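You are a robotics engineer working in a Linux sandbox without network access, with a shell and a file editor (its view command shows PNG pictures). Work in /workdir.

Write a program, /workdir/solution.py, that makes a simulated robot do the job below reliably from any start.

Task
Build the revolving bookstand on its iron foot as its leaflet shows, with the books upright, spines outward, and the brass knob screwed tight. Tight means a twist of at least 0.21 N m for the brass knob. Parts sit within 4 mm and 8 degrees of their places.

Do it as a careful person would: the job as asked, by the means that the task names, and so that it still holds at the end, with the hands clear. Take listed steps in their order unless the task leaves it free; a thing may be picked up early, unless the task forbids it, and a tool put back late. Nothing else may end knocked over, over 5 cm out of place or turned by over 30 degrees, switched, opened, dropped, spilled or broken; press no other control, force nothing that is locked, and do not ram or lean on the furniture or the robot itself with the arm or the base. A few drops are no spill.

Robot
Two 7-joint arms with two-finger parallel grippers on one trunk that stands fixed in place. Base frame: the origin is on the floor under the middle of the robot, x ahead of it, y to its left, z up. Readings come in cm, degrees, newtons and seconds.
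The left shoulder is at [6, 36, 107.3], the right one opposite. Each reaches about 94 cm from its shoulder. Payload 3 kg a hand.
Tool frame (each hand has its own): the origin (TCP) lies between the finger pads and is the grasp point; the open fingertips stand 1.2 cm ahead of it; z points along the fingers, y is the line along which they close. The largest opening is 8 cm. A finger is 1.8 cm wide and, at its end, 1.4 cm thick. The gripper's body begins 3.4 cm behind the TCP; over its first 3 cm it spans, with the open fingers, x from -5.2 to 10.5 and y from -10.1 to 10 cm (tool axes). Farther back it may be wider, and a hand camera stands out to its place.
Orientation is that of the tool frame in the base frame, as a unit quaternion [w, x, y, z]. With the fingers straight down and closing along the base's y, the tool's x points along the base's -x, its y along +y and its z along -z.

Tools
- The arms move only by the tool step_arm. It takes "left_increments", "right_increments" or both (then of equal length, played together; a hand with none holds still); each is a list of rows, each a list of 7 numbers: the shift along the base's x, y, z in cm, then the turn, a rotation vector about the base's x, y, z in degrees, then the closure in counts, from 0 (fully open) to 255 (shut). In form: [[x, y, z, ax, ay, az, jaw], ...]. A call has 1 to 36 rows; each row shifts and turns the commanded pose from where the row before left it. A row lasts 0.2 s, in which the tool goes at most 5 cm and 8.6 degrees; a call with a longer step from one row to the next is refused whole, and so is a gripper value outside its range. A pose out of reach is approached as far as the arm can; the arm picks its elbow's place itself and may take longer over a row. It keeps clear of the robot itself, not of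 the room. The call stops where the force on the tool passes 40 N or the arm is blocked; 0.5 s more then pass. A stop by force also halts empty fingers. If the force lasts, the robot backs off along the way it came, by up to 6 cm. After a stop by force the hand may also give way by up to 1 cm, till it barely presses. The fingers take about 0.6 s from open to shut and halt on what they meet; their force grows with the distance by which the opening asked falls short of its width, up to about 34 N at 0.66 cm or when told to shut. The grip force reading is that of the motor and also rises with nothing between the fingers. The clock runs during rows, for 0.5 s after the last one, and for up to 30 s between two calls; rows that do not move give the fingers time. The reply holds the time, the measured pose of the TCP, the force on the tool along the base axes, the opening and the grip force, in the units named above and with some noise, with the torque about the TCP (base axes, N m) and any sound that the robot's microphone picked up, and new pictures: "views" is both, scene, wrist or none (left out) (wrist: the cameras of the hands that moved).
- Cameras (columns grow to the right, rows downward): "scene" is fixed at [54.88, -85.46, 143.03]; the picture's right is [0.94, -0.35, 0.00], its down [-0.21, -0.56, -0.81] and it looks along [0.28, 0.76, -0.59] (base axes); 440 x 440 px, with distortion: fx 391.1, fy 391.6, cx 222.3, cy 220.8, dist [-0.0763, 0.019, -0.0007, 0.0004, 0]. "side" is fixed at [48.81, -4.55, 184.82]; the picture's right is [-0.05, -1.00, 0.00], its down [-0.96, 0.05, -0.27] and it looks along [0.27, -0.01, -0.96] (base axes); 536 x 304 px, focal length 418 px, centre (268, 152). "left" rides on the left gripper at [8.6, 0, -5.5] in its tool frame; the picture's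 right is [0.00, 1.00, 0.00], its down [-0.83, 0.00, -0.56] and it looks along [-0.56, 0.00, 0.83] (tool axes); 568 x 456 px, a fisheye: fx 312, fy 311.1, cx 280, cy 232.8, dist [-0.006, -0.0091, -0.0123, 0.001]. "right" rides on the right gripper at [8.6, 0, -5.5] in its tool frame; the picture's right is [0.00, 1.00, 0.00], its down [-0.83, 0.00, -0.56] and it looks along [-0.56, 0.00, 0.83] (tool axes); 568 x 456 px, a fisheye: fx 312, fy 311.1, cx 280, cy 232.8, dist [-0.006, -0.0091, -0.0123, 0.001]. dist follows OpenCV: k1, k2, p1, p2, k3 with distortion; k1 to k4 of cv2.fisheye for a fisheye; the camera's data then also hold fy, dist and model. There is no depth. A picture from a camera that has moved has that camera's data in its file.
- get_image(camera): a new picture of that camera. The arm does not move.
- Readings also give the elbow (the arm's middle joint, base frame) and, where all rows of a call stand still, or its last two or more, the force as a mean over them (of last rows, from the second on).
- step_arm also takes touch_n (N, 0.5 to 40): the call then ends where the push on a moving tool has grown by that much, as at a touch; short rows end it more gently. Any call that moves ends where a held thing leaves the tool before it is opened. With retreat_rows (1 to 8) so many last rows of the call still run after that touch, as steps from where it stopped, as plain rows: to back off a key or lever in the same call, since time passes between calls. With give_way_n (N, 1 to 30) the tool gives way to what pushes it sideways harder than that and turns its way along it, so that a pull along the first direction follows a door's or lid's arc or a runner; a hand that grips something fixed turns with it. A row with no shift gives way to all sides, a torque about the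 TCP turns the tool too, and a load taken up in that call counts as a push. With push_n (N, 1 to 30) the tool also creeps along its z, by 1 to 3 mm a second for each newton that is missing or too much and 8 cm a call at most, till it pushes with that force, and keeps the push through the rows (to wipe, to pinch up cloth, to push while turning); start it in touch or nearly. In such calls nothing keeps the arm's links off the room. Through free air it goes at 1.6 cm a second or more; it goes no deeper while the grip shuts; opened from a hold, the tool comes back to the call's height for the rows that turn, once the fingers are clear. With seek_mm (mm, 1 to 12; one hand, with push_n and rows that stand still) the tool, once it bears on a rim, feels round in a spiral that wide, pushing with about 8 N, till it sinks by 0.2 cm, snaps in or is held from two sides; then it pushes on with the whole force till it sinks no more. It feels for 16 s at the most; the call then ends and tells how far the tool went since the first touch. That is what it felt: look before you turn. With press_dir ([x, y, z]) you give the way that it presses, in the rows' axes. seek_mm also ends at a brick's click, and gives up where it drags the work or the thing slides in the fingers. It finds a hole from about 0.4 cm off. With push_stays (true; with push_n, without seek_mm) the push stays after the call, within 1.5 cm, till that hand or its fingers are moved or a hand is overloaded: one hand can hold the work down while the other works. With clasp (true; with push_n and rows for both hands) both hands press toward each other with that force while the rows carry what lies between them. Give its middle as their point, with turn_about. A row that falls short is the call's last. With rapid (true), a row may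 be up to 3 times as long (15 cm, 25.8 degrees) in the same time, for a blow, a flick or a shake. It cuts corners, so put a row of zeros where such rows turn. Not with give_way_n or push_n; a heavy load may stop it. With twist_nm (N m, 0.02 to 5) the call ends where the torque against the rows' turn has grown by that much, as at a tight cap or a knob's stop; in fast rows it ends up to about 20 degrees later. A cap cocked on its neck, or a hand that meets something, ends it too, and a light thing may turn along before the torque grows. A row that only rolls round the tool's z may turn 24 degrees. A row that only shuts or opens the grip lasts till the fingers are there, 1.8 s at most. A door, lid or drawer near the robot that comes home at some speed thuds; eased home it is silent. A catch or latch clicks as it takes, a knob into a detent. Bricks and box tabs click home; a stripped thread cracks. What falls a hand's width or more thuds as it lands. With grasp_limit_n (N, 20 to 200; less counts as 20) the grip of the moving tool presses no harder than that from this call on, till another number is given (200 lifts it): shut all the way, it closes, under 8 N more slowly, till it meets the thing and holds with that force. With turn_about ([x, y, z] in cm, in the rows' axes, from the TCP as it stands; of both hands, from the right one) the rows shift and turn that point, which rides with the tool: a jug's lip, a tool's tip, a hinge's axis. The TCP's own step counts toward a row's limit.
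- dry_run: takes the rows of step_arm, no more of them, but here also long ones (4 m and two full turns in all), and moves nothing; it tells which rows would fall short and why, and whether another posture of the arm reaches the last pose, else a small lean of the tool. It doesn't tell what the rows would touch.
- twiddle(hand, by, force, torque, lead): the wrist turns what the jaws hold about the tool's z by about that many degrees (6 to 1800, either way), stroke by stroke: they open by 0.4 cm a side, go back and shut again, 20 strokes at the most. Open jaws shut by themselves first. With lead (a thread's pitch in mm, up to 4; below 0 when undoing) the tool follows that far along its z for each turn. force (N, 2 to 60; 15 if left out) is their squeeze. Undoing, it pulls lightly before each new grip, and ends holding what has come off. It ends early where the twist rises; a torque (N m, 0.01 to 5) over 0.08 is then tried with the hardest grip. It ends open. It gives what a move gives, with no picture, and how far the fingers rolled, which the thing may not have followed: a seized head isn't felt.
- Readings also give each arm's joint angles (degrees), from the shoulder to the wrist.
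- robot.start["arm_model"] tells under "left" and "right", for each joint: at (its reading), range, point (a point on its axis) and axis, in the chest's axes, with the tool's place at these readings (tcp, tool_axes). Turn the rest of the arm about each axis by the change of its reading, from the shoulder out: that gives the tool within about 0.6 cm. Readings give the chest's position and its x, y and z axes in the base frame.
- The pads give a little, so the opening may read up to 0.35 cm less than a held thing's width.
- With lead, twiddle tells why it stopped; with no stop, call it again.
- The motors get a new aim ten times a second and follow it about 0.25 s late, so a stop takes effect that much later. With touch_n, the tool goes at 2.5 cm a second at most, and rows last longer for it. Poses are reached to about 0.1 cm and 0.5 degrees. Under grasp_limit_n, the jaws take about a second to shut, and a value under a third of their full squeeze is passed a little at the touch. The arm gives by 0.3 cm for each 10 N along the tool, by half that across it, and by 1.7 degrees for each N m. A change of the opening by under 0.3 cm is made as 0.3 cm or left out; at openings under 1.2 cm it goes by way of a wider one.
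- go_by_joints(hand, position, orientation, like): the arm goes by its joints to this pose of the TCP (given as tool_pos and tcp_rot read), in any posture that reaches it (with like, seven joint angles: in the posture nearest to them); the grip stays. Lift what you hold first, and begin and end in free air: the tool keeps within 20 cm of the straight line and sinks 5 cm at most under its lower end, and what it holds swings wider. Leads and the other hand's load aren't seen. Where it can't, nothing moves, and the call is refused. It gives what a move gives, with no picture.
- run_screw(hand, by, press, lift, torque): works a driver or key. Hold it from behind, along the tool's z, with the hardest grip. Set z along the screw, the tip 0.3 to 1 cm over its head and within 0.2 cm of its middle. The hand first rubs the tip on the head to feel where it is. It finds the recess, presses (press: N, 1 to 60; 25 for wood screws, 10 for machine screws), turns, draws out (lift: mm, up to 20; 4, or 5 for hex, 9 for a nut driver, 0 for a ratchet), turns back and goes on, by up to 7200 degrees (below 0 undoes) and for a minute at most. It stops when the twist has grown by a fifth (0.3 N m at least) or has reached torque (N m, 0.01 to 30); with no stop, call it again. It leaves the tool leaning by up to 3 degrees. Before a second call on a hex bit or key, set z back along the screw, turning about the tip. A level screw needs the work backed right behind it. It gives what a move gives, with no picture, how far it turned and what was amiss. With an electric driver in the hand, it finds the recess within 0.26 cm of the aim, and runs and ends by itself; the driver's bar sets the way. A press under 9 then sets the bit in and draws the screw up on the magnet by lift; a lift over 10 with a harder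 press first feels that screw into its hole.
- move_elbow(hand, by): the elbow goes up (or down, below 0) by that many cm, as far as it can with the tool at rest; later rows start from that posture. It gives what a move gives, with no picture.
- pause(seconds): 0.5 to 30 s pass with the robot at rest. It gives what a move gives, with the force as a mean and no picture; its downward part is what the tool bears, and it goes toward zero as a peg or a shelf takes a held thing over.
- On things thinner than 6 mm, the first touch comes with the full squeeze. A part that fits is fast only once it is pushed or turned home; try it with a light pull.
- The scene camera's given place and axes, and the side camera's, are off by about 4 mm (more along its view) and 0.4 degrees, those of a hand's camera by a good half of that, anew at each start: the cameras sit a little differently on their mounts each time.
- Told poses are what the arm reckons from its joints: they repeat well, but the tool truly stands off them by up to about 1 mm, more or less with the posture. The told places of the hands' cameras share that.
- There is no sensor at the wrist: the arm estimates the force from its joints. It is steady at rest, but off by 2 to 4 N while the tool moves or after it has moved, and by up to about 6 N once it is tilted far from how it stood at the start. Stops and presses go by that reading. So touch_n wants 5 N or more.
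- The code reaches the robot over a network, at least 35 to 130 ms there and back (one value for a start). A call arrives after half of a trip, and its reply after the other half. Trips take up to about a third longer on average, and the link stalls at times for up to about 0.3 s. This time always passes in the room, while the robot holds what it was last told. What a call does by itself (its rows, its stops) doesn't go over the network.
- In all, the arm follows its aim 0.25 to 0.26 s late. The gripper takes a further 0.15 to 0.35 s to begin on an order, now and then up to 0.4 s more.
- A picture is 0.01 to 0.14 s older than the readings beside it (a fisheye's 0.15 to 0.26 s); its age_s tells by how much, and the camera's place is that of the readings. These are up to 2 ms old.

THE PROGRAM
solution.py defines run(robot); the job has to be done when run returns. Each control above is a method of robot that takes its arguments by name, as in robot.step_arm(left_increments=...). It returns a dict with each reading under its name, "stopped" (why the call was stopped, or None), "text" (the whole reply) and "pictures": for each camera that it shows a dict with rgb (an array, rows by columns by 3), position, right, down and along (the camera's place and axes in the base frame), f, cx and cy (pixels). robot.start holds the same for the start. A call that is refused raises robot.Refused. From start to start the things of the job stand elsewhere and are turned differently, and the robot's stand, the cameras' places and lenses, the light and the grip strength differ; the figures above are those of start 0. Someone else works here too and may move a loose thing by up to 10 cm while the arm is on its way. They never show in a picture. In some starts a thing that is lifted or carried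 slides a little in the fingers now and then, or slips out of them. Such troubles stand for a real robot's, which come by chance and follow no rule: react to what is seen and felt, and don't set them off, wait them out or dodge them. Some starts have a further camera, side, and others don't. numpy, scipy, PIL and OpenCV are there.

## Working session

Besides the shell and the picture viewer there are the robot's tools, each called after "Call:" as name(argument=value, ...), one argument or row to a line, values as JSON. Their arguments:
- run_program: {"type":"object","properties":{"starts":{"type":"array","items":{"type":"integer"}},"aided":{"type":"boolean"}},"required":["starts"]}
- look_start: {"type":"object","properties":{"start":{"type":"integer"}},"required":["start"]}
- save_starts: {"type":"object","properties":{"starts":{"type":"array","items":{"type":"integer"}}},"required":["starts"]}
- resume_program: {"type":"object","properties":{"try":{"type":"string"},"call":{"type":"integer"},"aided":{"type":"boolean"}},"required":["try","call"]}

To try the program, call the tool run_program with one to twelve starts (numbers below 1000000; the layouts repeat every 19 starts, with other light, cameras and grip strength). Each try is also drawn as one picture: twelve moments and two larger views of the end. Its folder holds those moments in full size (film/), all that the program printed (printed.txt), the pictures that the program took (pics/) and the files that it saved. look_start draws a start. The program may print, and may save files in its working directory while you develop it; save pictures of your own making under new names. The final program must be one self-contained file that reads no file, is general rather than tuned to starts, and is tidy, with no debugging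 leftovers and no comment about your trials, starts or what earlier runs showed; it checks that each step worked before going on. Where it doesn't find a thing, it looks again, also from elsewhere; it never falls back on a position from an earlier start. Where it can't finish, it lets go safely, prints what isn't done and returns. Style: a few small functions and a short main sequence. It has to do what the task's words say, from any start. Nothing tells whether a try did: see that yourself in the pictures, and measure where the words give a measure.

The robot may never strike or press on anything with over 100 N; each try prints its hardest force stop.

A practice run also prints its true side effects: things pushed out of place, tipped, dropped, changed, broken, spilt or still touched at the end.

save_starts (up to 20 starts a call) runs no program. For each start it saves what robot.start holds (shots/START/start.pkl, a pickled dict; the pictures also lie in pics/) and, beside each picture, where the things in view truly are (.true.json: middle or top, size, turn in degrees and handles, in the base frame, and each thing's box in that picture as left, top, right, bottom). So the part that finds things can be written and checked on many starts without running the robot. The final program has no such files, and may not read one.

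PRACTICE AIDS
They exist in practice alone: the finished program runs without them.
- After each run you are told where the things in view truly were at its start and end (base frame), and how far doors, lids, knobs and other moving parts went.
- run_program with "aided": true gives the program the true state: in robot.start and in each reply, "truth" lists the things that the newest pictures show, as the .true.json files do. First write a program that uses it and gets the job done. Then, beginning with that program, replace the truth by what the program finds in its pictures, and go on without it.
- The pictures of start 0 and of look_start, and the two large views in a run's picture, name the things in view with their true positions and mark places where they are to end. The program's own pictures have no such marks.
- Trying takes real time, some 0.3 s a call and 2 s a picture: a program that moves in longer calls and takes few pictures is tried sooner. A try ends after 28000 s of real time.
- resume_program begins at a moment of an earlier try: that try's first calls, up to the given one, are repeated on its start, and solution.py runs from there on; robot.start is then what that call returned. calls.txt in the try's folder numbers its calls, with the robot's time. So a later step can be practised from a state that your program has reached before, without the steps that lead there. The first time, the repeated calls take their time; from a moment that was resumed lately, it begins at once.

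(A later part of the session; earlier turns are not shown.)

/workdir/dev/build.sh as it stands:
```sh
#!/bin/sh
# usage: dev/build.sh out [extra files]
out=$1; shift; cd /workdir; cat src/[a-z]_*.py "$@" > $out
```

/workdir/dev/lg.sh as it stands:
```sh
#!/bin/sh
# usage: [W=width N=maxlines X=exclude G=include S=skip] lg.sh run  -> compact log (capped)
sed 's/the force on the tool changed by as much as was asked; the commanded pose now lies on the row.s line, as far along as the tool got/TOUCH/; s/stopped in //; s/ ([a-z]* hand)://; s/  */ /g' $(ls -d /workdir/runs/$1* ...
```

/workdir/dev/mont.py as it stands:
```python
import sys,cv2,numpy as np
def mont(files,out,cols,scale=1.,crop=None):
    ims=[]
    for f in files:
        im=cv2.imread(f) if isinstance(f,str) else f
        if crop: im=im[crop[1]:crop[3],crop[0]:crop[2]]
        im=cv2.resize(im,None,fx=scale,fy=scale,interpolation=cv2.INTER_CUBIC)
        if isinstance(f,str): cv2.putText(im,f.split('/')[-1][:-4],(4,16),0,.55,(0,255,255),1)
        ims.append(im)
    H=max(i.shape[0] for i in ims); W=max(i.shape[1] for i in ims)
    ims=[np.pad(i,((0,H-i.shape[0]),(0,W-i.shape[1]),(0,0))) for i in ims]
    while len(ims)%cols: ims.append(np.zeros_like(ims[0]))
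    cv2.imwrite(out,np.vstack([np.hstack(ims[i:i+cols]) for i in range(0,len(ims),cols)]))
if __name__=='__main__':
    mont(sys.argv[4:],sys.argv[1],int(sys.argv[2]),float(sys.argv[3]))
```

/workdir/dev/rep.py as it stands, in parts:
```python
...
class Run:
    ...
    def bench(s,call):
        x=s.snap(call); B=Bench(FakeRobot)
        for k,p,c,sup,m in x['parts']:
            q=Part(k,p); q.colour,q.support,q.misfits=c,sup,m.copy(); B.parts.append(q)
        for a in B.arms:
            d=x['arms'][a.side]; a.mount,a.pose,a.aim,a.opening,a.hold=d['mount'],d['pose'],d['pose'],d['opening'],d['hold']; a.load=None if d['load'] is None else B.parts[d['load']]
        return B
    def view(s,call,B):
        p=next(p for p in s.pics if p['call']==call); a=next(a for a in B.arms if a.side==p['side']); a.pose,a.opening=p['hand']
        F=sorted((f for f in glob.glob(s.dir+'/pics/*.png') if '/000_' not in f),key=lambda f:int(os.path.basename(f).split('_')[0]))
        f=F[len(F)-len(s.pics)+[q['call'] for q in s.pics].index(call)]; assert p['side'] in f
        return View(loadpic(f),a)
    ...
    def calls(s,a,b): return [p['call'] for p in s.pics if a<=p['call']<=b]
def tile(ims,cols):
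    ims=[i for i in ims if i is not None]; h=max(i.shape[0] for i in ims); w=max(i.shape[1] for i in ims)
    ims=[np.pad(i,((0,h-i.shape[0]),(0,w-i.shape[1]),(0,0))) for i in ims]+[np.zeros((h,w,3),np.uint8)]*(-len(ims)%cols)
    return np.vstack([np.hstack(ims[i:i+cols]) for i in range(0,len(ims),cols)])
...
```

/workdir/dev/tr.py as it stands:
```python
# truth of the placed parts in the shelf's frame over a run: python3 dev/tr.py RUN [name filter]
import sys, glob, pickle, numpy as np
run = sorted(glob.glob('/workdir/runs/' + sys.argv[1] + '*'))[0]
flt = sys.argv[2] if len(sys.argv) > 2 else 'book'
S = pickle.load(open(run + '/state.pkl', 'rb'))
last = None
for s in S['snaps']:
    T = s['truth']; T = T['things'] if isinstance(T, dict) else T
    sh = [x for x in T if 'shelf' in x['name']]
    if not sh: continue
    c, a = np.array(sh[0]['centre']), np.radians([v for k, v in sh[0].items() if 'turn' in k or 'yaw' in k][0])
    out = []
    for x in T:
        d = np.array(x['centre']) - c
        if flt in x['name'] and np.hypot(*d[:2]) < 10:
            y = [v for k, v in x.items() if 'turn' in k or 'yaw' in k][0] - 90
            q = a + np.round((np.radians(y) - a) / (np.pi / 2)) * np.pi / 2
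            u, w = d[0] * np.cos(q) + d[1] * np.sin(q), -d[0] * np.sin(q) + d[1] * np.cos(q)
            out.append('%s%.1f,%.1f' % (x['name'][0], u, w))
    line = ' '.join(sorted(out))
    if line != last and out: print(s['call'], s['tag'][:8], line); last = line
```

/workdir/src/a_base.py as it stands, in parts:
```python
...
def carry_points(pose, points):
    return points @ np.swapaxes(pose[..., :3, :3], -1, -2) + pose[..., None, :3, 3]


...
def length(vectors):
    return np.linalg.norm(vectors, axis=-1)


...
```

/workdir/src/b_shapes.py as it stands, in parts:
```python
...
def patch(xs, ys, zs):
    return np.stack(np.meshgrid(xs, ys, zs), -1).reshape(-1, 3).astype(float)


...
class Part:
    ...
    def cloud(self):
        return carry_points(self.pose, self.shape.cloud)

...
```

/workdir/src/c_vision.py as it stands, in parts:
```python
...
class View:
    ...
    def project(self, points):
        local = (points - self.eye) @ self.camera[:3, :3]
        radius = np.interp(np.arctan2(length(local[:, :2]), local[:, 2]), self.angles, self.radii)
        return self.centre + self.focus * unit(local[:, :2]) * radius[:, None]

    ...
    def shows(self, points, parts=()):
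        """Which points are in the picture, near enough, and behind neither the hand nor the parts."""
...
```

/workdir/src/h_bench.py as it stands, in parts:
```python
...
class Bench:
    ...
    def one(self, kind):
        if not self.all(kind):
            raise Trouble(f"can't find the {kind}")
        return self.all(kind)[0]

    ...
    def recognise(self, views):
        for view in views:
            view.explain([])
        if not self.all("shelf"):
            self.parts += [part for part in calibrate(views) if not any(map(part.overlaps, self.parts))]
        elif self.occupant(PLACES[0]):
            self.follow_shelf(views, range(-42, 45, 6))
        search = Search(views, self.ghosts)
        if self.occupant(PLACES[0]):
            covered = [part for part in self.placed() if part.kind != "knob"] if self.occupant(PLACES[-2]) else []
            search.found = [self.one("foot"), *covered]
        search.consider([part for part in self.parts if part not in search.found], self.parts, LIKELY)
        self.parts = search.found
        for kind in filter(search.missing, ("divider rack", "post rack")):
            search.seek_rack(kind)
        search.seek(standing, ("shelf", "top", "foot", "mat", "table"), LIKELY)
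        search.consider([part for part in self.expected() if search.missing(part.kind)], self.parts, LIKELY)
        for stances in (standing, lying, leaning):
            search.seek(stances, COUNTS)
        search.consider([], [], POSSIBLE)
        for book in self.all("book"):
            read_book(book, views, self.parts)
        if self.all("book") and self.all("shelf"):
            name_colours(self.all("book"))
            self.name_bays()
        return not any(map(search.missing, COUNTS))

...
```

```bash
cd /workdir; ls runs | tail -12; for r in 029 030 031; do echo == $r; grep -A22 "^def turn_stand" runs/$r*/solution.py | head -30; N=14 sh dev/lg.sh $r; done
```

```text
023_start19
024_start19
025_start19
026_start1
026_start19
027_start19
028_start19
029_start19
030_start19
031_start19
032_start19
033_start19
== 029
def turn_stand(bench, angle):
    """Turn the stand by its tenon."""
    shelf = bench.one("shelf")
    grasps = QUARTERS @ hand_pose(0, 0, 11.4)
    plans = [Plan(abs(roll - np.mean(arm.roll_range)) + 5 * span, shelf, arm, grasp, 1.76)
             for arm in bench.arms for grasp in grasps
             if arm.reaches(shelf.pose @ np.array([turn(z=share * angle) for share in (0, 0.25, 0.5, 0.75, 1)]) @ grasp).all()
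             for span, _, roll in [arm.posture(shelf.pose @ turn(z=angle / 2) @ grasp)]]
    if not plans:
        raise Trouble("the stand is out of reach")
    plan = min(plans, key=lambda plan: plan.cost)
    arm = plan.arm
    if pick(bench, plan):
        with bench.moving_shelf():
            arm.move([arm.aim @ turn(z=-share * angle) for share in (0.5, 1)])
            release(arm)
    if bench.follow_shelf([arm.view()], (-6, -3, 3, 6)) < POSSIBLE:
        raise Trouble("the stand didn't turn as meant")


def steady_stand(bench, arm):
    """Put the open fingers against an edge of the top plate, so that the stand can't turn."""
    hands = bench.one("top").pose @ QUARTERS @ hand_pose(-9.15, 0, 0.2, 0, 76)
 434 c2 * r 2 [74.02, -4.18, 88.26] F [1.2, -2.1, 0.2] o 1.79
 436 c4 * r 2 heard: thud [74.03, -4.18, 88.26] F [0.5, -0.4, 0.5] o 1.79
 437 c6 * r 2 [74.03, -4.18, 88.28] F [1.1, 0.9, -0.3] o 1.79
 439 c8 * r 5 [74.03, -4.16, 88.32] F [-0.8, -0.6, 0.3] o 1.79
 439 c9 END cpu 0 pics 5
== 030
def turn_stand(bench, angle):
    """Turn the stand by its tenon."""
    shelf = bench.one("shelf")
    grasps = QUARTERS @ hand_pose(0, 0, 11.4)
    plans = [Plan(abs(roll - np.mean(arm.roll_range)) + 5 * span, shelf, arm, grasp, 1.76)
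             for arm in bench.arms for grasp in grasps
             if arm.reaches(shelf.pose @ np.array([turn(z=share * angle) for share in (0, 0.25, 0.5, 0.75, 1)]) @ grasp).all()
             for span, _, roll in [arm.posture(shelf.pose @ turn(z=angle / 2) @ grasp)]]
    if not plans:
        raise Trouble("the stand is out of reach")
    plan = min(plans, key=lambda plan: plan.cost)
    arm = plan.arm
    if pick(bench, plan):
        with bench.moving_shelf():
            arm.move([arm.aim @ turn(z=-share * angle) for share in (0.5, 1)])
            release(arm)
    if bench.follow_shelf([arm.view()], (-6, -3, 3, 6)) < POSSIBLE:
        raise Trouble("the stand didn't turn as meant")


def steady_stand(bench, arm):
    """Put the open fingers against an edge of the top plate, so that the stand can't turn."""
    hands = bench.one("top").pose @ QUARTERS @ hand_pose(-9.15, 0, 0.2, 0, 76)
 434 c1 * r 2 [74.0, -4.16, 88.31] F [1.0, -0.1, -0.1] o 2.01
 434 c1 2.01
 436 c2 * r 5 heard: thud [74.04, -4.12, 88.34] F [1.1, -0.2, -0.7] o 1.79
 437 c3 * r 2 [74.04, -4.12, 88.34] F [0.5, -0.3, -0.4] o 3.1
 437 c4 asked 30 lag 0.11056177615549245 shelf [74.01 -4.21 76.96 y-19.2 t0.2] s0.65/106 T[-0.01 -0. 0.04]
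 438 c5 * r 2 [74.04, -4.12, 88.34] F [0.5, -0.3, -0.4] o 3.1
 440 c6 * r 2 [73.96, -4.19, 88.33] F [0.6, -0.7, -0.8] o 1.9
 440 c6 1.9
 442 c7 * r 9 [73.98, -4.22, 88.32] F [0.6, -0.2, 0.4] o 1.98
 444 c8 * r 2 [73.93, -4.15, 88.3] F [0.7, 0.4, 0.6] o 3.08
 444 c9 asked -60 lag -6.58694764414696 shelf [74.03 -4.18 76.96 y-72.6 t0.2] s0.68/100 T[0.01 0.02 0.04]
 445 c10 * r 2 [73.94, -4.17, 88.3] F [-0.1, -0.7, -0.3] o 3.08
 446 c11 * r 2 [73.94, -4.16, 88.3] F [-0.1, -0.7, -0.4] o 2.07
 446 c11 2.07
== 031
def turn_stand(bench, angle):
    """Turn the stand by its tenon."""
    shelf = bench.one("shelf")
    grasps = QUARTERS @ hand_pose(0, 0, 11.4)
    plans = [Plan(abs(roll - np.mean(arm.roll_range)) + 5 * span, shelf, arm, grasp, 1.76)
             for arm in bench.arms for grasp in grasps
             if arm.reaches(shelf.pose @ np.array([turn(z=share * angle) for share in (0, 0.25, 0.5, 0.75, 1)]) @ grasp).all()
             for span, _, roll in [arm.posture(shelf.pose @ turn(z=angle / 2) @ grasp)]]
    if not plans:
        raise Trouble("the stand is out of reach")
    plan = min(plans, key=lambda plan: plan.cost)
    arm = plan.arm
    if pick(bench, plan):
        with bench.moving_shelf():
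            arm.move([arm.aim @ turn(z=-share * angle) for share in (0.5, 1)])
            release(arm)
    if bench.follow_shelf([arm.view()], (-6, -3, 3, 6)) < POSSIBLE:
        raise Trouble("the stand didn't turn as meant")


def steady_stand(bench, arm):
    """Put the open fingers against an edge of the top plate, so that the stand can't turn."""
    hands = bench.one("top").pose @ QUARTERS @ hand_pose(-9.15, 0, 0.2, 0, 76)
 434 c1 * r 2 [73.99, -4.19, 90.31] F [0.3, 0.5, -0.3] o 3.12
 435 c2 * r 2 [73.99, -4.19, 90.31] F [0.3, 0.4, -0.3] o 2.01
 436 c3 * r 2 [73.99, -4.18, 90.31] F [0.2, 0.4, -0.3] o 2.01
 437 c4 * r 2 [74.01, -4.21, 90.3] F [1.2, -0.9, -0.2] o 0.72
 440 c5 * r 9 [74.04, -4.18, 90.31] F [1.4, -2.4, 0.6] o 0.72
 441 c6 * r 2 [74.03, -4.18, 90.31] F [0.1, -0.3, 0.3] o 2.01
 441 c7 asked 60 lag 12.138926252247321 shelf [74.11 -4.23 76.96 y-1.2 t0.2] s0.29/113 T[-0.01 -0.12 0.04]
 442 c8 * r 2 [74.03, -4.18, 90.31] F [0.1, -0.1, 0.4] o 2.01
 443 c9 * r 2 [73.83, -4.19, 90.32] F [0.6, -0.2, 0.4] o 2.01
 444 c10 * r 2 heard: thud [73.88, -4.23, 90.27] F [3.4, -0.3, 0.6] o 0.74
 447 c11 * r 9 heard: thud, thud, thud [73.89, -4.18, 90.27] F [2.0, 0.1, 0.0] o 0.72
 448 c12 * r 2 [73.82, -4.24, 90.27] F [0.7, -0.4, -0.3] o 2.01
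 448 c13 asked -60 lag 0.17449162512091476 shelf [74.06 -4.16 76.96 y-61.4 t0.2] s0.76/118 T[0.04 0.05 0.04]
 449 c14 * r 2 [73.82, -4.24, 90.27] F [0.7, -0.3, -0.3] o 2.01
```

```bash
cd /workdir; for r in 026_start1 026_start19; do echo == $r; grep -E "follow|!!|reach|recognise [TF]|heard" runs/$r/log.txt | sed 's/  */ /g' | cut -c1-210 | tail -n +8 | head -42; done
```

```text
== 026_start1
 252 c143 follow left divider PLACE cost 2.2 [84.23 28.27 75.08 y88.8 t0.0] -> [77.95 -2.40 77.19 y89.1 t0.2]
 284 c163 follow left divider SPIN -75 cost 24.9 [88.51 28.17 75.09 y87.7 t0.0] -> [70.75 14.25 74.90 y-150.0 t0.0]
 313 c174 follow left divider ASIDE cost 19.2 [88.51 28.17 75.09 y87.7 t0.0] -> [70.75 14.25 74.90 y-150.0 t0.0]
 348 c190 follow right divider PLACE cost 3.0 [70.75 14.23 74.88 y-149.8 t0.0] -> [81.13 -10.96 77.24 y-75.8 t0.4]
 382 c210 follow right post PLACE cost 0.0 [74.64 -43.22 75.40 y87.0 t0.0] -> [70.87 -2.06 77.26 y-46.1 t0.3]
 398 c219 !! follow the post slipped out of the fingers
 452 c250 -> recognise True placed 5; weak/tilted: 
 452 c250 follow right post PLACE cost 1.0 [83.19 -43.31 75.40 y92.8 t0.0] -> [70.92 -2.20 77.31 y119.0 t0.2]
 512 c303 follow right post PLACE cost 0.0 [69.83 -26.46 74.89 y-10.2 t0.0] -> [74.14 -14.91 77.41 y-122.3 t0.2]
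 619 c422 !! insert the post doesn't go into its place
 681 c457 -> recognise True placed 5; weak/tilted: post [88.60 33.30 76.49 y-0.8 t90.0] s0.42/92 ; post [88.52 25.81 75.29 y6.4 t2.2] s0.32/86 
 681 c457 follow right post PLACE cost 0.9 [78.90 -43.26 75.39 y79.5 t0.0] -> [74.30 -14.98 77.33 y59.6 t0.1]
 795 c572 !! insert the post doesn't go into its place
 857 c608 -> recognise True placed 3; weak/tilted: divider [83.09 -4.77 77.25 y11.1 t0.3] s0.41/151 T[-0.03 0.23 -0.1 ]; divider [80.88 -11.07 77.25 y-76.0 t2.8] s0.36/251 T[ 0.2 0.01 -0.1 ]; divider [88.49 32.
 857 c608 follow left divider PLACE cost 9.5 [88.49 32.77 78.64 y179.2 t88.5] -> [76.88 -2.88 77.23 y-75.8 t0.1]
 900 c611 !! pick the left hand didn't get through (out of reach)
 963 c643 -> recognise True placed 3; weak/tilted: post [78.51 -43.42 75.77 y2.4 t86.0] s0.48/82 T[-0.22 0.09 -0.56]; divider [88.18 32.79 78.93 y179.0 t84.4] s0.41/149 ; post [98.61 -40.09 74.79 y-0.5 t23.7] s
 963 c643 follow right divider ASIDE cost 5.0 [83.07 -4.87 77.82 y12.2 t0.5] -> [70.75 14.25 74.90 y0.0 t0.0]
 996 c659 follow left divider SPIN 75 cost 9.4 [70.83 14.24 74.89 y-0.1 t0.0] -> [77.96 -2.48 77.25 y-90.7 t0.1]
1017 c669 follow right divider PLACE cost 5.5 [70.83 14.24 74.89 y-0.1 t0.0] -> [74.48 -7.93 77.20 y-0.2 t0.1]
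1068 c726 !! insert the stand isn't where it was
1134 c762 -> recognise True placed 2; weak/tilted: post [78.52 -43.32 75.77 y2.5 t85.9] s0.50/82 T[-0.2 0.19 -0.56]; post [98.56 -40.12 74.79 y0.6 t23.7] s0.44/51 ; divider [79.21 -11.53 77.63 y-103.7 t1.9] s0.
1134 c762 follow right divider ASIDE cost 8.6 [79.21 -11.53 77.63 y-103.7 t1.9] -> [74.00 8.50 74.90 y150.0 t0.0]
1183 c771 !! follow the right hand didn't get through (out of reach)
1247 c807 -> recognise True placed 4; weak/tilted: post [98.62 -40.12 74.79 y1.8 t23.7] s0.46/46 ; post [78.61 -43.44 75.76 y1.6 t85.9] s0.45/93 T[-0.17 0.07 -0.57]; post [88.55 33.39 76.49 y-1.0 t90.0] s0.47/9
1247 c807 follow right divider PLACE cost 5.7 [70.85 14.13 74.84 y0.4 t0.1] -> [74.48 -7.13 77.25 y-13.4 t0.2]
1290 c829 follow right post PLACE cost 2.0 [87.51 -43.38 75.41 y90.5 t0.0] -> [71.27 -11.92 77.34 y76.9 t0.2]
1316 c850 follow right post PLACE cost 10.7 [78.61 -43.44 75.76 y1.6 t85.9] -> [84.04 -14.86 77.34 y167.0 t0.2]
1326 c852 !! pick the right hand didn't get through (out of reach)
1378 c883 -> recognise True placed 6; weak/tilted: post [78.47 -43.29 75.76 y2.6 t85.9] s0.51/84 T[-0.23 0.22 -0.57]; post [98.36 -40.08 74.94 y6.9 t28.8] s0.49/87 ; divider [79.37 -2.70 77.25 y76.7 t3.5] s0.37
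1378 c883 follow right post PLACE cost 12.8 [78.47 -43.29 75.76 y2.6 t85.9] -> [84.03 -14.93 77.35 y167.0 t0.1]
1411 c889 !! pick the fingers missed the post
1463 c920 -> recognise True placed 6; weak/tilted: post [98.26 -40.10 74.95 y5.8 t28.8] s0.45/59 ; divider [78.88 -2.38 77.24 y73.7 t3.4] s0.47/245 T[-0.16 -0. -0.12]; post [68.28 -26.14 74.79 y11.6 t2.5] s0.36
1463 c920 follow right post PLACE cost 3.7 [68.28 -26.14 74.79 y11.6 t2.5] -> [74.15 0.89 77.31 y-88.2 t0.0]
1572 c1031 !! insert the post doesn't go into its place
1636 c1067 -> recognise True placed 6; weak/tilted: post [98.31 -40.15 74.95 y8.1 t28.8] s0.46/79 ; post [66.91 -25.00 75.58 y135.2 t89.7] s0.45/184 T[ 0.12 -0.07 -0.04]; post [83.47 41.74 74.66 y-4.4 t2.5] s0.
1636 c1067 follow left post PLACE cost 3.7 [83.47 41.74 74.66 y-4.4 t2.5] -> [74.26 0.84 77.33 y91.3 t0.2]
1660 c1071 !! pick the post isn't where it was expected
1713 c1102 -> recognise True placed 6; weak/tilted: post [98.21 -40.04 74.95 y5.9 t28.8] s0.47/72 ; post [66.92 -25.05 75.62 y135.7 t89.7] s0.43/207 T[ 0.11 -0.08 -0. ]; post [84.25 33.41 76.48 y-0.5 t90.0] s0.
1713 c1102 follow left post ASIDE cost 24.0 [84.25 33.41 76.48 y-0.5 t90.0] -> [82.50 12.05 75.50 y180.0 t90.0]
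1736 c1106 !! pick the post isn't where it was expected
1787 c1135 -> recognise True placed 6; weak/tilted: post [98.32 -40.18 74.95 y6.7 t28.8] s0.52/46 ; post [66.90 -25.06 75.63 y135.5 t89.7] s0.43/186 T[ 0.09 -0.1 0.01]; post [79.99 33.61 76.49 y-0.8 t90.0] s0.3
== 026_start19
 256 c142 follow right divider PLACE cost 1.3 [63.93 19.06 74.87 y-149.8 t0.0] -> [78.12 -6.43 77.17 y136.2 t0.1]
 298 c166 follow right post PLACE cost 0.0 [77.81 -41.98 75.39 y77.5 t0.0] -> [64.61 -4.37 77.25 y151.2 t0.0]
 394 c273 !! insert the post doesn't go into its place
 457 c308 -> recognise True placed 5; weak/tilted: knob [55.86 -27.64 74.46 y-92.9 t17.0] s0.51/180 ; post [81.67 -43.48 75.09 y8.5 t5.2] s0.68/80 T[-0.02 0.04 -0.03]; post [99.46 -51.80 74.76 y7.6 t4.5] s0.32/
 457 c308 follow right post PLACE cost 1.7 [73.43 -42.05 75.37 y108.5 t0.0] -> [64.88 -4.72 77.31 y-176.9 t0.1]
 567 c418 !! insert the post doesn't go into its place
 626 c452 -> recognise True placed 5; weak/tilted: divider [78.16 -6.33 77.20 y135.7 t3.3] s0.73/198 T[-0.01 0.05 -0.15]; divider [70.22 -1.88 77.21 y-44.1 t2.7] s0.73/210 T[ 0.08 0.05 -0.14]; divider [71.93 -8
 626 c452 follow right post ASIDE cost 23.4 [72.55 -57.24 74.64 y90.7 t90.0] -> [67.32 -27.60 75.50 y-120.0 t90.0]
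 656 c458 !! pick the fingers missed the post
 706 c487 -> recognise True placed 5; weak/tilted: divider [71.94 -8.20 77.21 y47.2 t2.3] s0.72/273 T[-0. 0.02 -0.14]; divider [70.23 -1.92 77.20 y-44.2 t2.6] s0.68/311 T[ 0.09 0.01 -0.16]; divider [76.47 -0.43
 706 c487 follow right post ASIDE cost 24.9 [72.77 -57.99 73.57 y95.5 t80.7] -> [65.60 -29.32 75.50 y-150.0 t90.0]
 738 c493 !! pick the fingers missed the post
 791 c524 -> recognise True placed 5; weak/tilted: divider [70.23 -1.89 77.19 y-44.0 t2.7] s0.67/257 T[ 0.09 0.04 -0.17]; divider [78.20 -6.34 77.18 y135.9 t3.4] s0.66/258 T[ 0.02 0.04 -0.17]; divider [71.93 -8
 791 c524 follow right post ASIDE cost 27.0 [72.73 -57.72 73.57 y92.4 t80.7] -> [67.32 -27.60 75.50 y-120.0 t90.0]
 823 c530 !! pick the fingers missed the post
 875 c561 -> recognise True placed 5; weak/tilted: divider [71.94 -8.22 77.21 y46.6 t2.4] s0.73/284 T[-0.01 0.01 -0.14]; divider [78.19 -6.37 77.18 y135.6 t3.4] s0.68/222 T[ 0.01 0.01 -0.18]; divider [70.25 -1.
 875 c561 follow right post ASIDE cost 26.9 [72.77 -57.95 73.57 y95.1 t80.7] -> [67.32 -27.60 75.50 y-120.0 t90.0]
 906 c567 !! pick the fingers missed the post
 957 c598 -> recognise True placed 5; weak/tilted: divider [71.95 -8.21 77.24 y46.8 t2.4] s0.74/273 T[-0.01 0.02 -0.11]; divider [78.18 -6.38 77.21 y135.9 t3.4] s0.67/225 T[ 0. 0.01 -0.15]; divider [70.25 -1.92
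 957 c598 follow right post ASIDE cost 28.5 [72.74 -57.85 73.56 y93.8 t80.7] -> [65.60 -29.32 75.50 y-150.0 t90.0]
 988 c604 !! pick the fingers missed the post
1042 c635 -> recognise True placed 5; weak/tilted: divider [71.93 -8.22 77.22 y46.6 t2.4] s0.70/294 T[-0.02 0.01 -0.13]; divider [70.22 -1.93 77.18 y-44.0 t2.7] s0.67/279 T[ 0.07 -0. -0.17]; divider [78.15 -6.3
1042 c635 follow right post ASIDE cost 27.5 [72.72 -57.85 73.56 y94.7 t80.7] -> [65.60 -29.32 75.50 y-150.0 t90.0]
1070 c639 !! pick the post isn't where it was expected
1119 c668 -> recognise True placed 5; weak/tilted: divider [71.92 -8.19 77.15 y46.9 t2.4] s0.69/273 T[-0.04 0.03 -0.21]; divider [78.17 -6.36 77.15 y136.0 t3.4] s0.68/257 T[-0.01 0.02 -0.2 ]; divider [70.22 -1.
1119 c668 follow right yellow book ASIDE cost 4.1 [70.31 -32.32 74.85 y92.7 t0.1] -> [69.00 -29.75 74.90 y120.0 t0.0]
1170 c683 follow right post ASIDE cost 55.2 [73.50 -42.12 77.38 y178.1 t78.4] -> [66.65 11.18 75.50 y135.0 t90.0]
1226 c699 follow left post ASIDE cost 32.8 [66.56 11.48 75.51 y134.9 t90.0] -> [85.35 7.93 75.50 y-165.0 t90.0]
1289 c716 follow left post PLACE cost 12.0 [85.40 7.82 75.51 y-165.2 t90.0] -> [73.96 5.11 77.29 y-13.6 t0.3]
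1329 c743 follow right post ASIDE cost 15.6 [74.04 5.32 77.34 y-25.9 t0.3] -> [68.07 16.40 75.50 y150.0 t90.0]
1363 c760 follow right post PLACE cost 12.7 [67.99 16.47 75.50 y150.1 t90.0] -> [74.03 5.02 77.32 y-44.1 t0.3]
1486 c820 -> recognise True placed 5; weak/tilted: divider [76.35 -0.41 77.17 y45.6 t3.5] s0.60/267 T[-0.02 -0.07 -0.19]; knob [55.82 -27.65 74.36 y-92.1 t17.1] s0.56/163 ; post [86.31 -58.94 74.66 y135.1 t90.0
1486 c820 follow left divider SPIN 90 cost 7.4 [77.84 30.84 75.06 y93.3 t1.8] -> [76.46 -0.34 77.21 y45.4 t0.1]
1531 c830 follow left divider PLACE cost 3.0 [77.84 30.84 75.06 y93.3 t1.8] -> [76.48 -0.25 77.23 y45.6 t0.2]
1547 c835 !! pick the divider isn't where it was expected
1600 c866 -> recognise True placed 6; weak/tilted: post [89.18 -57.56 74.02 y92.3 t88.4] s0.54/51 ; post [86.28 -58.93 74.66 y135.1 t90.0] s0.53/58 T[ 0.09 -0. -0.04]; knob [55.85 -27.67 74.37 y-92.2 t17.1] s0.
1676 c894 -> recognise True placed 6; weak/tilted: knob [55.89 -27.60 74.38 y-88.1 t17.1] s0.52/167 ; post [86.33 -58.91 74.66 y135.2 t90.0] s0.48/54 T[ 0.14 0.02 -0.04]; post [89.21 -57.51 74.02 y92.2 t88.4] s
1750 c922 -> recognise True placed 6; weak/tilted: knob [55.84 -27.57 74.38 y-85.0 t17.1] s0.52/212 ; post [86.30 -58.93 74.66 y135.1 t90.0] s0.45/73 T[ 0.11 -0. -0.03]; post [89.16 -57.57 74.02 y92.5 t88.4] s0
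1750 c922 follow left post ASIDE cost 27.1 [82.18 34.43 76.48 y-0.1 t90.0] -> [60.40 25.68 75.50 y150.0 t90.0]
1776 c926 !! pick the post isn't where it was expected
1831 c957 -> recognise True placed 6; weak/tilted: divider [71.83 -8.21 77.19 y-134.4 t2.6] s0.72/263 T[ 0.06 0.03 -0.17]; knob [55.85 -27.63 74.38 y-89.2 t17.1] s0.53/176 ; post [86.38 -58.89 74.66 y136.0 t90.
1831 c957 follow left post PLACE cost 7.6 [86.41 27.05 74.33 y-2.6 t0.9] -> [74.06 5.08 77.27 y-119.4 t0.1]
```

```bash
cd /workdir; mkdir -p keep/033_start19; cp -rl runs/033_start19/pics runs/033_start19/state.pkl keep/033_start19/ 2>/dev/null; cat dev/rep.py; cat dev/pics.py; ls runs/033_start19/pics | grep png | tail -13 | tr '\n' ' '
```

```text
"""replay helpers: R=Run('023'); R.view(call); R.bench(call)"""
from off import *
class Run:
    def __init__(s,name):
        s.dir=(sorted(glob.glob(f'/workdir/keep/{name}*'))+sorted(glob.glob(f'/workdir/runs/{name}*')))[0]; d=pickle.load(open(s.dir+'/state.pkl','rb')); s.snaps,s.pics=d['snaps'],d['pics']
    def snap(s,call): return [x for x in s.snaps if x['call']<=call][-1]
    def bench(s,call):
        x=s.snap(call); B=Bench(FakeRobot)
        for k,p,c,sup,m in x['parts']:
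            q=Part(k,p); q.colour,q.support,q.misfits=c,sup,m.copy(); B.parts.append(q)
        for a in B.arms:
            d=x['arms'][a.side]; a.mount,a.pose,a.aim,a.opening,a.hold=d['mount'],d['pose'],d['pose'],d['opening'],d['hold']; a.load=None if d['load'] is None else B.parts[d['load']]
        return B
    def view(s,call,B):
        p=next(p for p in s.pics if p['call']==call); a=next(a for a in B.arms if a.side==p['side']); a.pose,a.opening=p['hand']
        F=sorted((f for f in glob.glob(s.dir+'/pics/*.png') if '/000_' not in f),key=lambda f:int(os.path.basename(f).split('_')[0]))
        f=F[len(F)-len(s.pics)+[q['call'] for q in s.pics].index(call)]; assert p['side'] in f
        return View(loadpic(f),a)
    def offset(s): return 0
    def calls(s,a,b): return [p['call'] for p in s.pics if a<=p['call']<=b]
def tile(ims,cols):
    ims=[i for i in ims if i is not None]; h=max(i.shape[0] for i in ims); w=max(i.shape[1] for i in ims)
    ims=[np.pad(i,((0,h-i.shape[0]),(0,w-i.shape[1]),(0,0))) for i in ims]+[np.zeros((h,w,3),np.uint8)]*(-len(ims)%cols)
    return np.vstack([np.hstack(ims[i:i+cols]) for i in range(0,len(ims),cols)])
if __name__=='__main__':
    R=Run(sys.argv[1]); ims=[]; kinds=sys.argv[2].split(',')
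    for c in map(int,sys.argv[3:]):
        B=R.bench(c); v=R.view(c,B); parts=[q for q in B.parts if q.kind in kinds or ('load' in kinds and q is v.arm.load) or ('all' in kinds and q.kind not in('table','mat'))]
        im=overlay(v,parts,B.parts,568,whole=True) if 'zoom' not in kinds else overlay(v,parts,B.parts,500)
        if im is not None: cv2.putText(im,str(c),(5,20),0,.7,(0,255,255),2); ims.append(im)
    cv2.imwrite('/workdir/v/a.png',tile(ims,2 if len(ims)<5 else 3))
"""python3 pics.py RUN cols [i..] -> raw pictures"""
from rep import *
d=glob.glob(f'/workdir/runs/{sys.argv[1]}*')[0]; F=sorted(f for f in glob.glob(d+'/pics/*.png') if '/000_' not in f)
F=[F[int(i)] for i in sys.argv[3:]] or F; ims=[]
for f in F:
    im=cv2.imread(f); cv2.putText(im,os.path.basename(f)[:-4],(5,20),0,.7,(0,255,255),2); ims.append(im)
cv2.imwrite('/workdir/v/a.png',tile(ims,int(sys.argv[2])))
699_left.png 713_left.png 715_left.png 717_left.png 719_left.png 721_left.png 723_left.png 726_right.png 728_right.png 730_right.png 732_right.png 734_right.png 736_right.png 
```

```bash
cd /workdir/dev; cat off.py | head -60; python3 - <<'E'
from rep import *
R=Run('033'); B=R.bench(200); cs=R.calls(100,200); print(cs)
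V=[R.view(c,B) for c in cs]
def ortho(v,part,z,hx,hy,s=22):
    P=patch(np.arange(-hx,hx,1/s),np.arange(-hy,hy,1/s),z).reshape(-1,len(np.arange(-hx,hx,1/s)),3)
    px=v.project(carry_points(part.pose,P.reshape(-1,3))).reshape(*P.shape[:2],2)
    return cv2.remap(v.rgb,px.astype(np.float32),None,cv2.INTER_CUBIC)[...,::-1]
ims=[]
for kind,z in (('divider rack',1.25),('post rack',1.33)):
    q=B.one(kind); vs=sorted(V,key=lambda v:-(v.shows(q.cloud()[::50]).mean()/length(v.eye-q.pose[:3,3])))[:3]
    ims+=[ortho(v,q,z,10,5) for v in vs]
cv2.imwrite('/workdir/v/a.png',tile(ims,3))
E
```

```text
"""offline helpers"""
import sys,os,glob,json,pickle,subprocess,time
sys.path.insert(0,'/workdir/dev')
subprocess.run(['/workdir/dev/build.sh','/tmp/lib_%d.py'%os.getpid()]); exec(compile(open('/tmp/lib_%d.py'%os.getpid()).read(),'/tmp/lib_%d.py'%os.getpid(),'exec'))
from cam import loadpic
from mont import mont
np.set_printoptions(precision=2,suppress=True,linewidth=160)
class FakeRobot:
    start=pickle.load(open('/workdir/shots/0/start.pkl','rb'))
def _camtool():
    p=FakeRobot.start['pictures']['left']; a=Arm(FakeRobot,'left'); return inverse(a.pose)@View(p,a).told
CAMTOOL=_camtool()
def loadviews(files,opening=8,arms=None):
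    arms=arms or {s:Arm(FakeRobot,s) for s in('left','right')}; V=[]
    for f in files:
        a=arms['left' if 'left' in os.path.basename(f) else 'right']; p=loadpic(f); a.opening=opening
        v=View(p,a); v.hand=v.told@inverse(CAMTOOL); v.file=f; V.append(v)
    return V,arms
def survey_files(n): return [f for f in sorted(glob.glob(f'/workdir/runs/0[12][90]_start{38+n%19}/pics/*.png')) if '/000_' not in f]
def truth(n):
    T={}
    for f in glob.glob(f'/workdir/shots/{n%19}/pics/*.true.json'):
        t=json.load(open(f)); t=t['things'] if isinstance(t,dict) else t
        for x in t: T[(x['name'],tuple(x['centre']))]=x
    return list(T.values())
def overlay(view,parts,scene=(),size=400,whole=False):
    uv=[view.project(carry_points(parts[i].pose,p)) for i,v,p,t,w in visible_edges(parts,[view],scene)]
    if not uv and not whole: return None
    uv=np.vstack(uv) if uv else np.zeros((0,2))
    if whole: k=size/568; A=np.array([[k,0,0],[0,k,0]]); dim=(size,int(456*k))
    else:
        c=(uv.min(0)+uv.max(0))/2; h=max(25,(uv.max(0)-uv.min(0)).max()/2+10); k=size/2/h; A=np.array([[k,0,size/2-k*c[0]],[0,k,size/2-k*c[1]]]); dim=(size,size)
    im=cv2.warpAffine((255*(view.rgb[:,:,::-1]/255.)**.75).astype(np.uint8),A,dim,flags=cv2.INTER_CUBIC)
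    for u in uv@A[:,:2].T+A[:,2]: cv2.circle(im,(int(u[0]*16),int(u[1]*16)),14,(0,255,0),-1,cv2.LINE_AA,4)
    return im
[105, 107, 109, 111, 113, 115, 118, 120, 122, 124, 126, 128]
```

View /workdir/v/a.png

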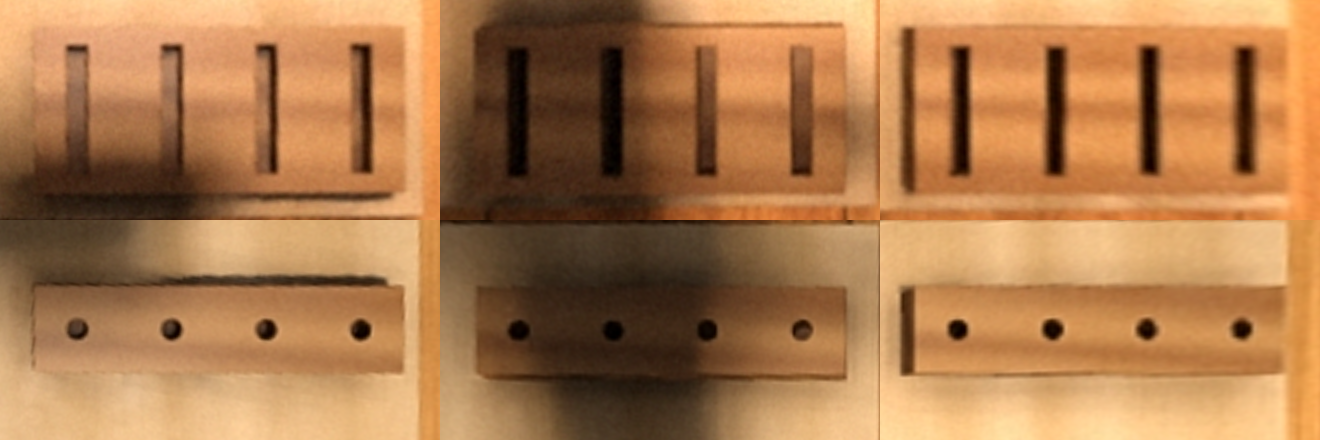

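```bash
cd /workdir/dev; cat sub.py; cat build.sh; cat res.py
```

```text
def sub(path,old,new):
    path='/workdir/src/'+path+'.py' if '.' not in path else path
    s=open(path).read(); assert s.count(old)==1,(path,s.count(old),old); open(path,'w').write(s.replace(old,new))
def cut(path,a,b,new):
    path='/workdir/src/'+path+'.py' if '.' not in path else path
    s=open(path).read(); i=s.index(a); j=s.index(b,i+1) if b else len(s); open(path,'w').write(s[:i]+new+s[j:])
#!/bin/sh
# usage: dev/build.sh out [extra files]
out=$1; shift; cd /workdir; cat src/[a-z]_*.py "$@" > $out
"""python3 res.py RUN call [addon.py] -> builds solution.py that restores the bench state of that moment"""
import sys,base64,subprocess
from rep import *
R=Run(sys.argv[1]); x=R.snap(int(sys.argv[2])); print('state of',x['tag'],x['call'])
st=dict(parts=[(k,p.tolist(),c,float(s),m.tolist()) for k,p,c,s,m in x['parts']],arms={s:dict(mount=d['mount'].tolist(),hold=None if d['hold'] is None else d['hold'].tolist(),load=d['load']) for s,d in x['arms'].items()})
model=json.loads(json.dumps(FakeRobot.start['arm_model'],default=lambda o:o.tolist()))
open('/tmp/_res.py','w').write('''
_ARM_MODEL = %r
_STATE = %r
_init0 = Bench.__init__
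def _restore(B, robot):
    _init0(B, robot); B.surveyed = True
    for k, p, c, s, m in _STATE["parts"]:
        q = Part(k, np.array(p)); q.colour, q.support, q.misfits = c, s, np.array(m); B.parts.append(q)
    for a in B.arms:
        d = _STATE["arms"][a.side]; a.mount = np.array(d["mount"]); a.jaw = int(np.clip(round(255 * (1 - a.opening / 8)), 0, 255))
        if d["load"] is not None:
            a.load, a.hold, a.jaw = B.parts[d["load"]], np.array(d["hold"]), 255; a.source = a.load.pose; a.load.pose = a.pose @ a.hold; _S["hold0"] = a.hold
    if "_fix" in globals(): _fix(B)
Bench.__init__ = _restore
'''%(model,st))
subprocess.run(['/workdir/dev/build.sh','solution.py','dev/log.py','/tmp/_res.py',*['dev/'+a for a in sys.argv[3:]]])
```

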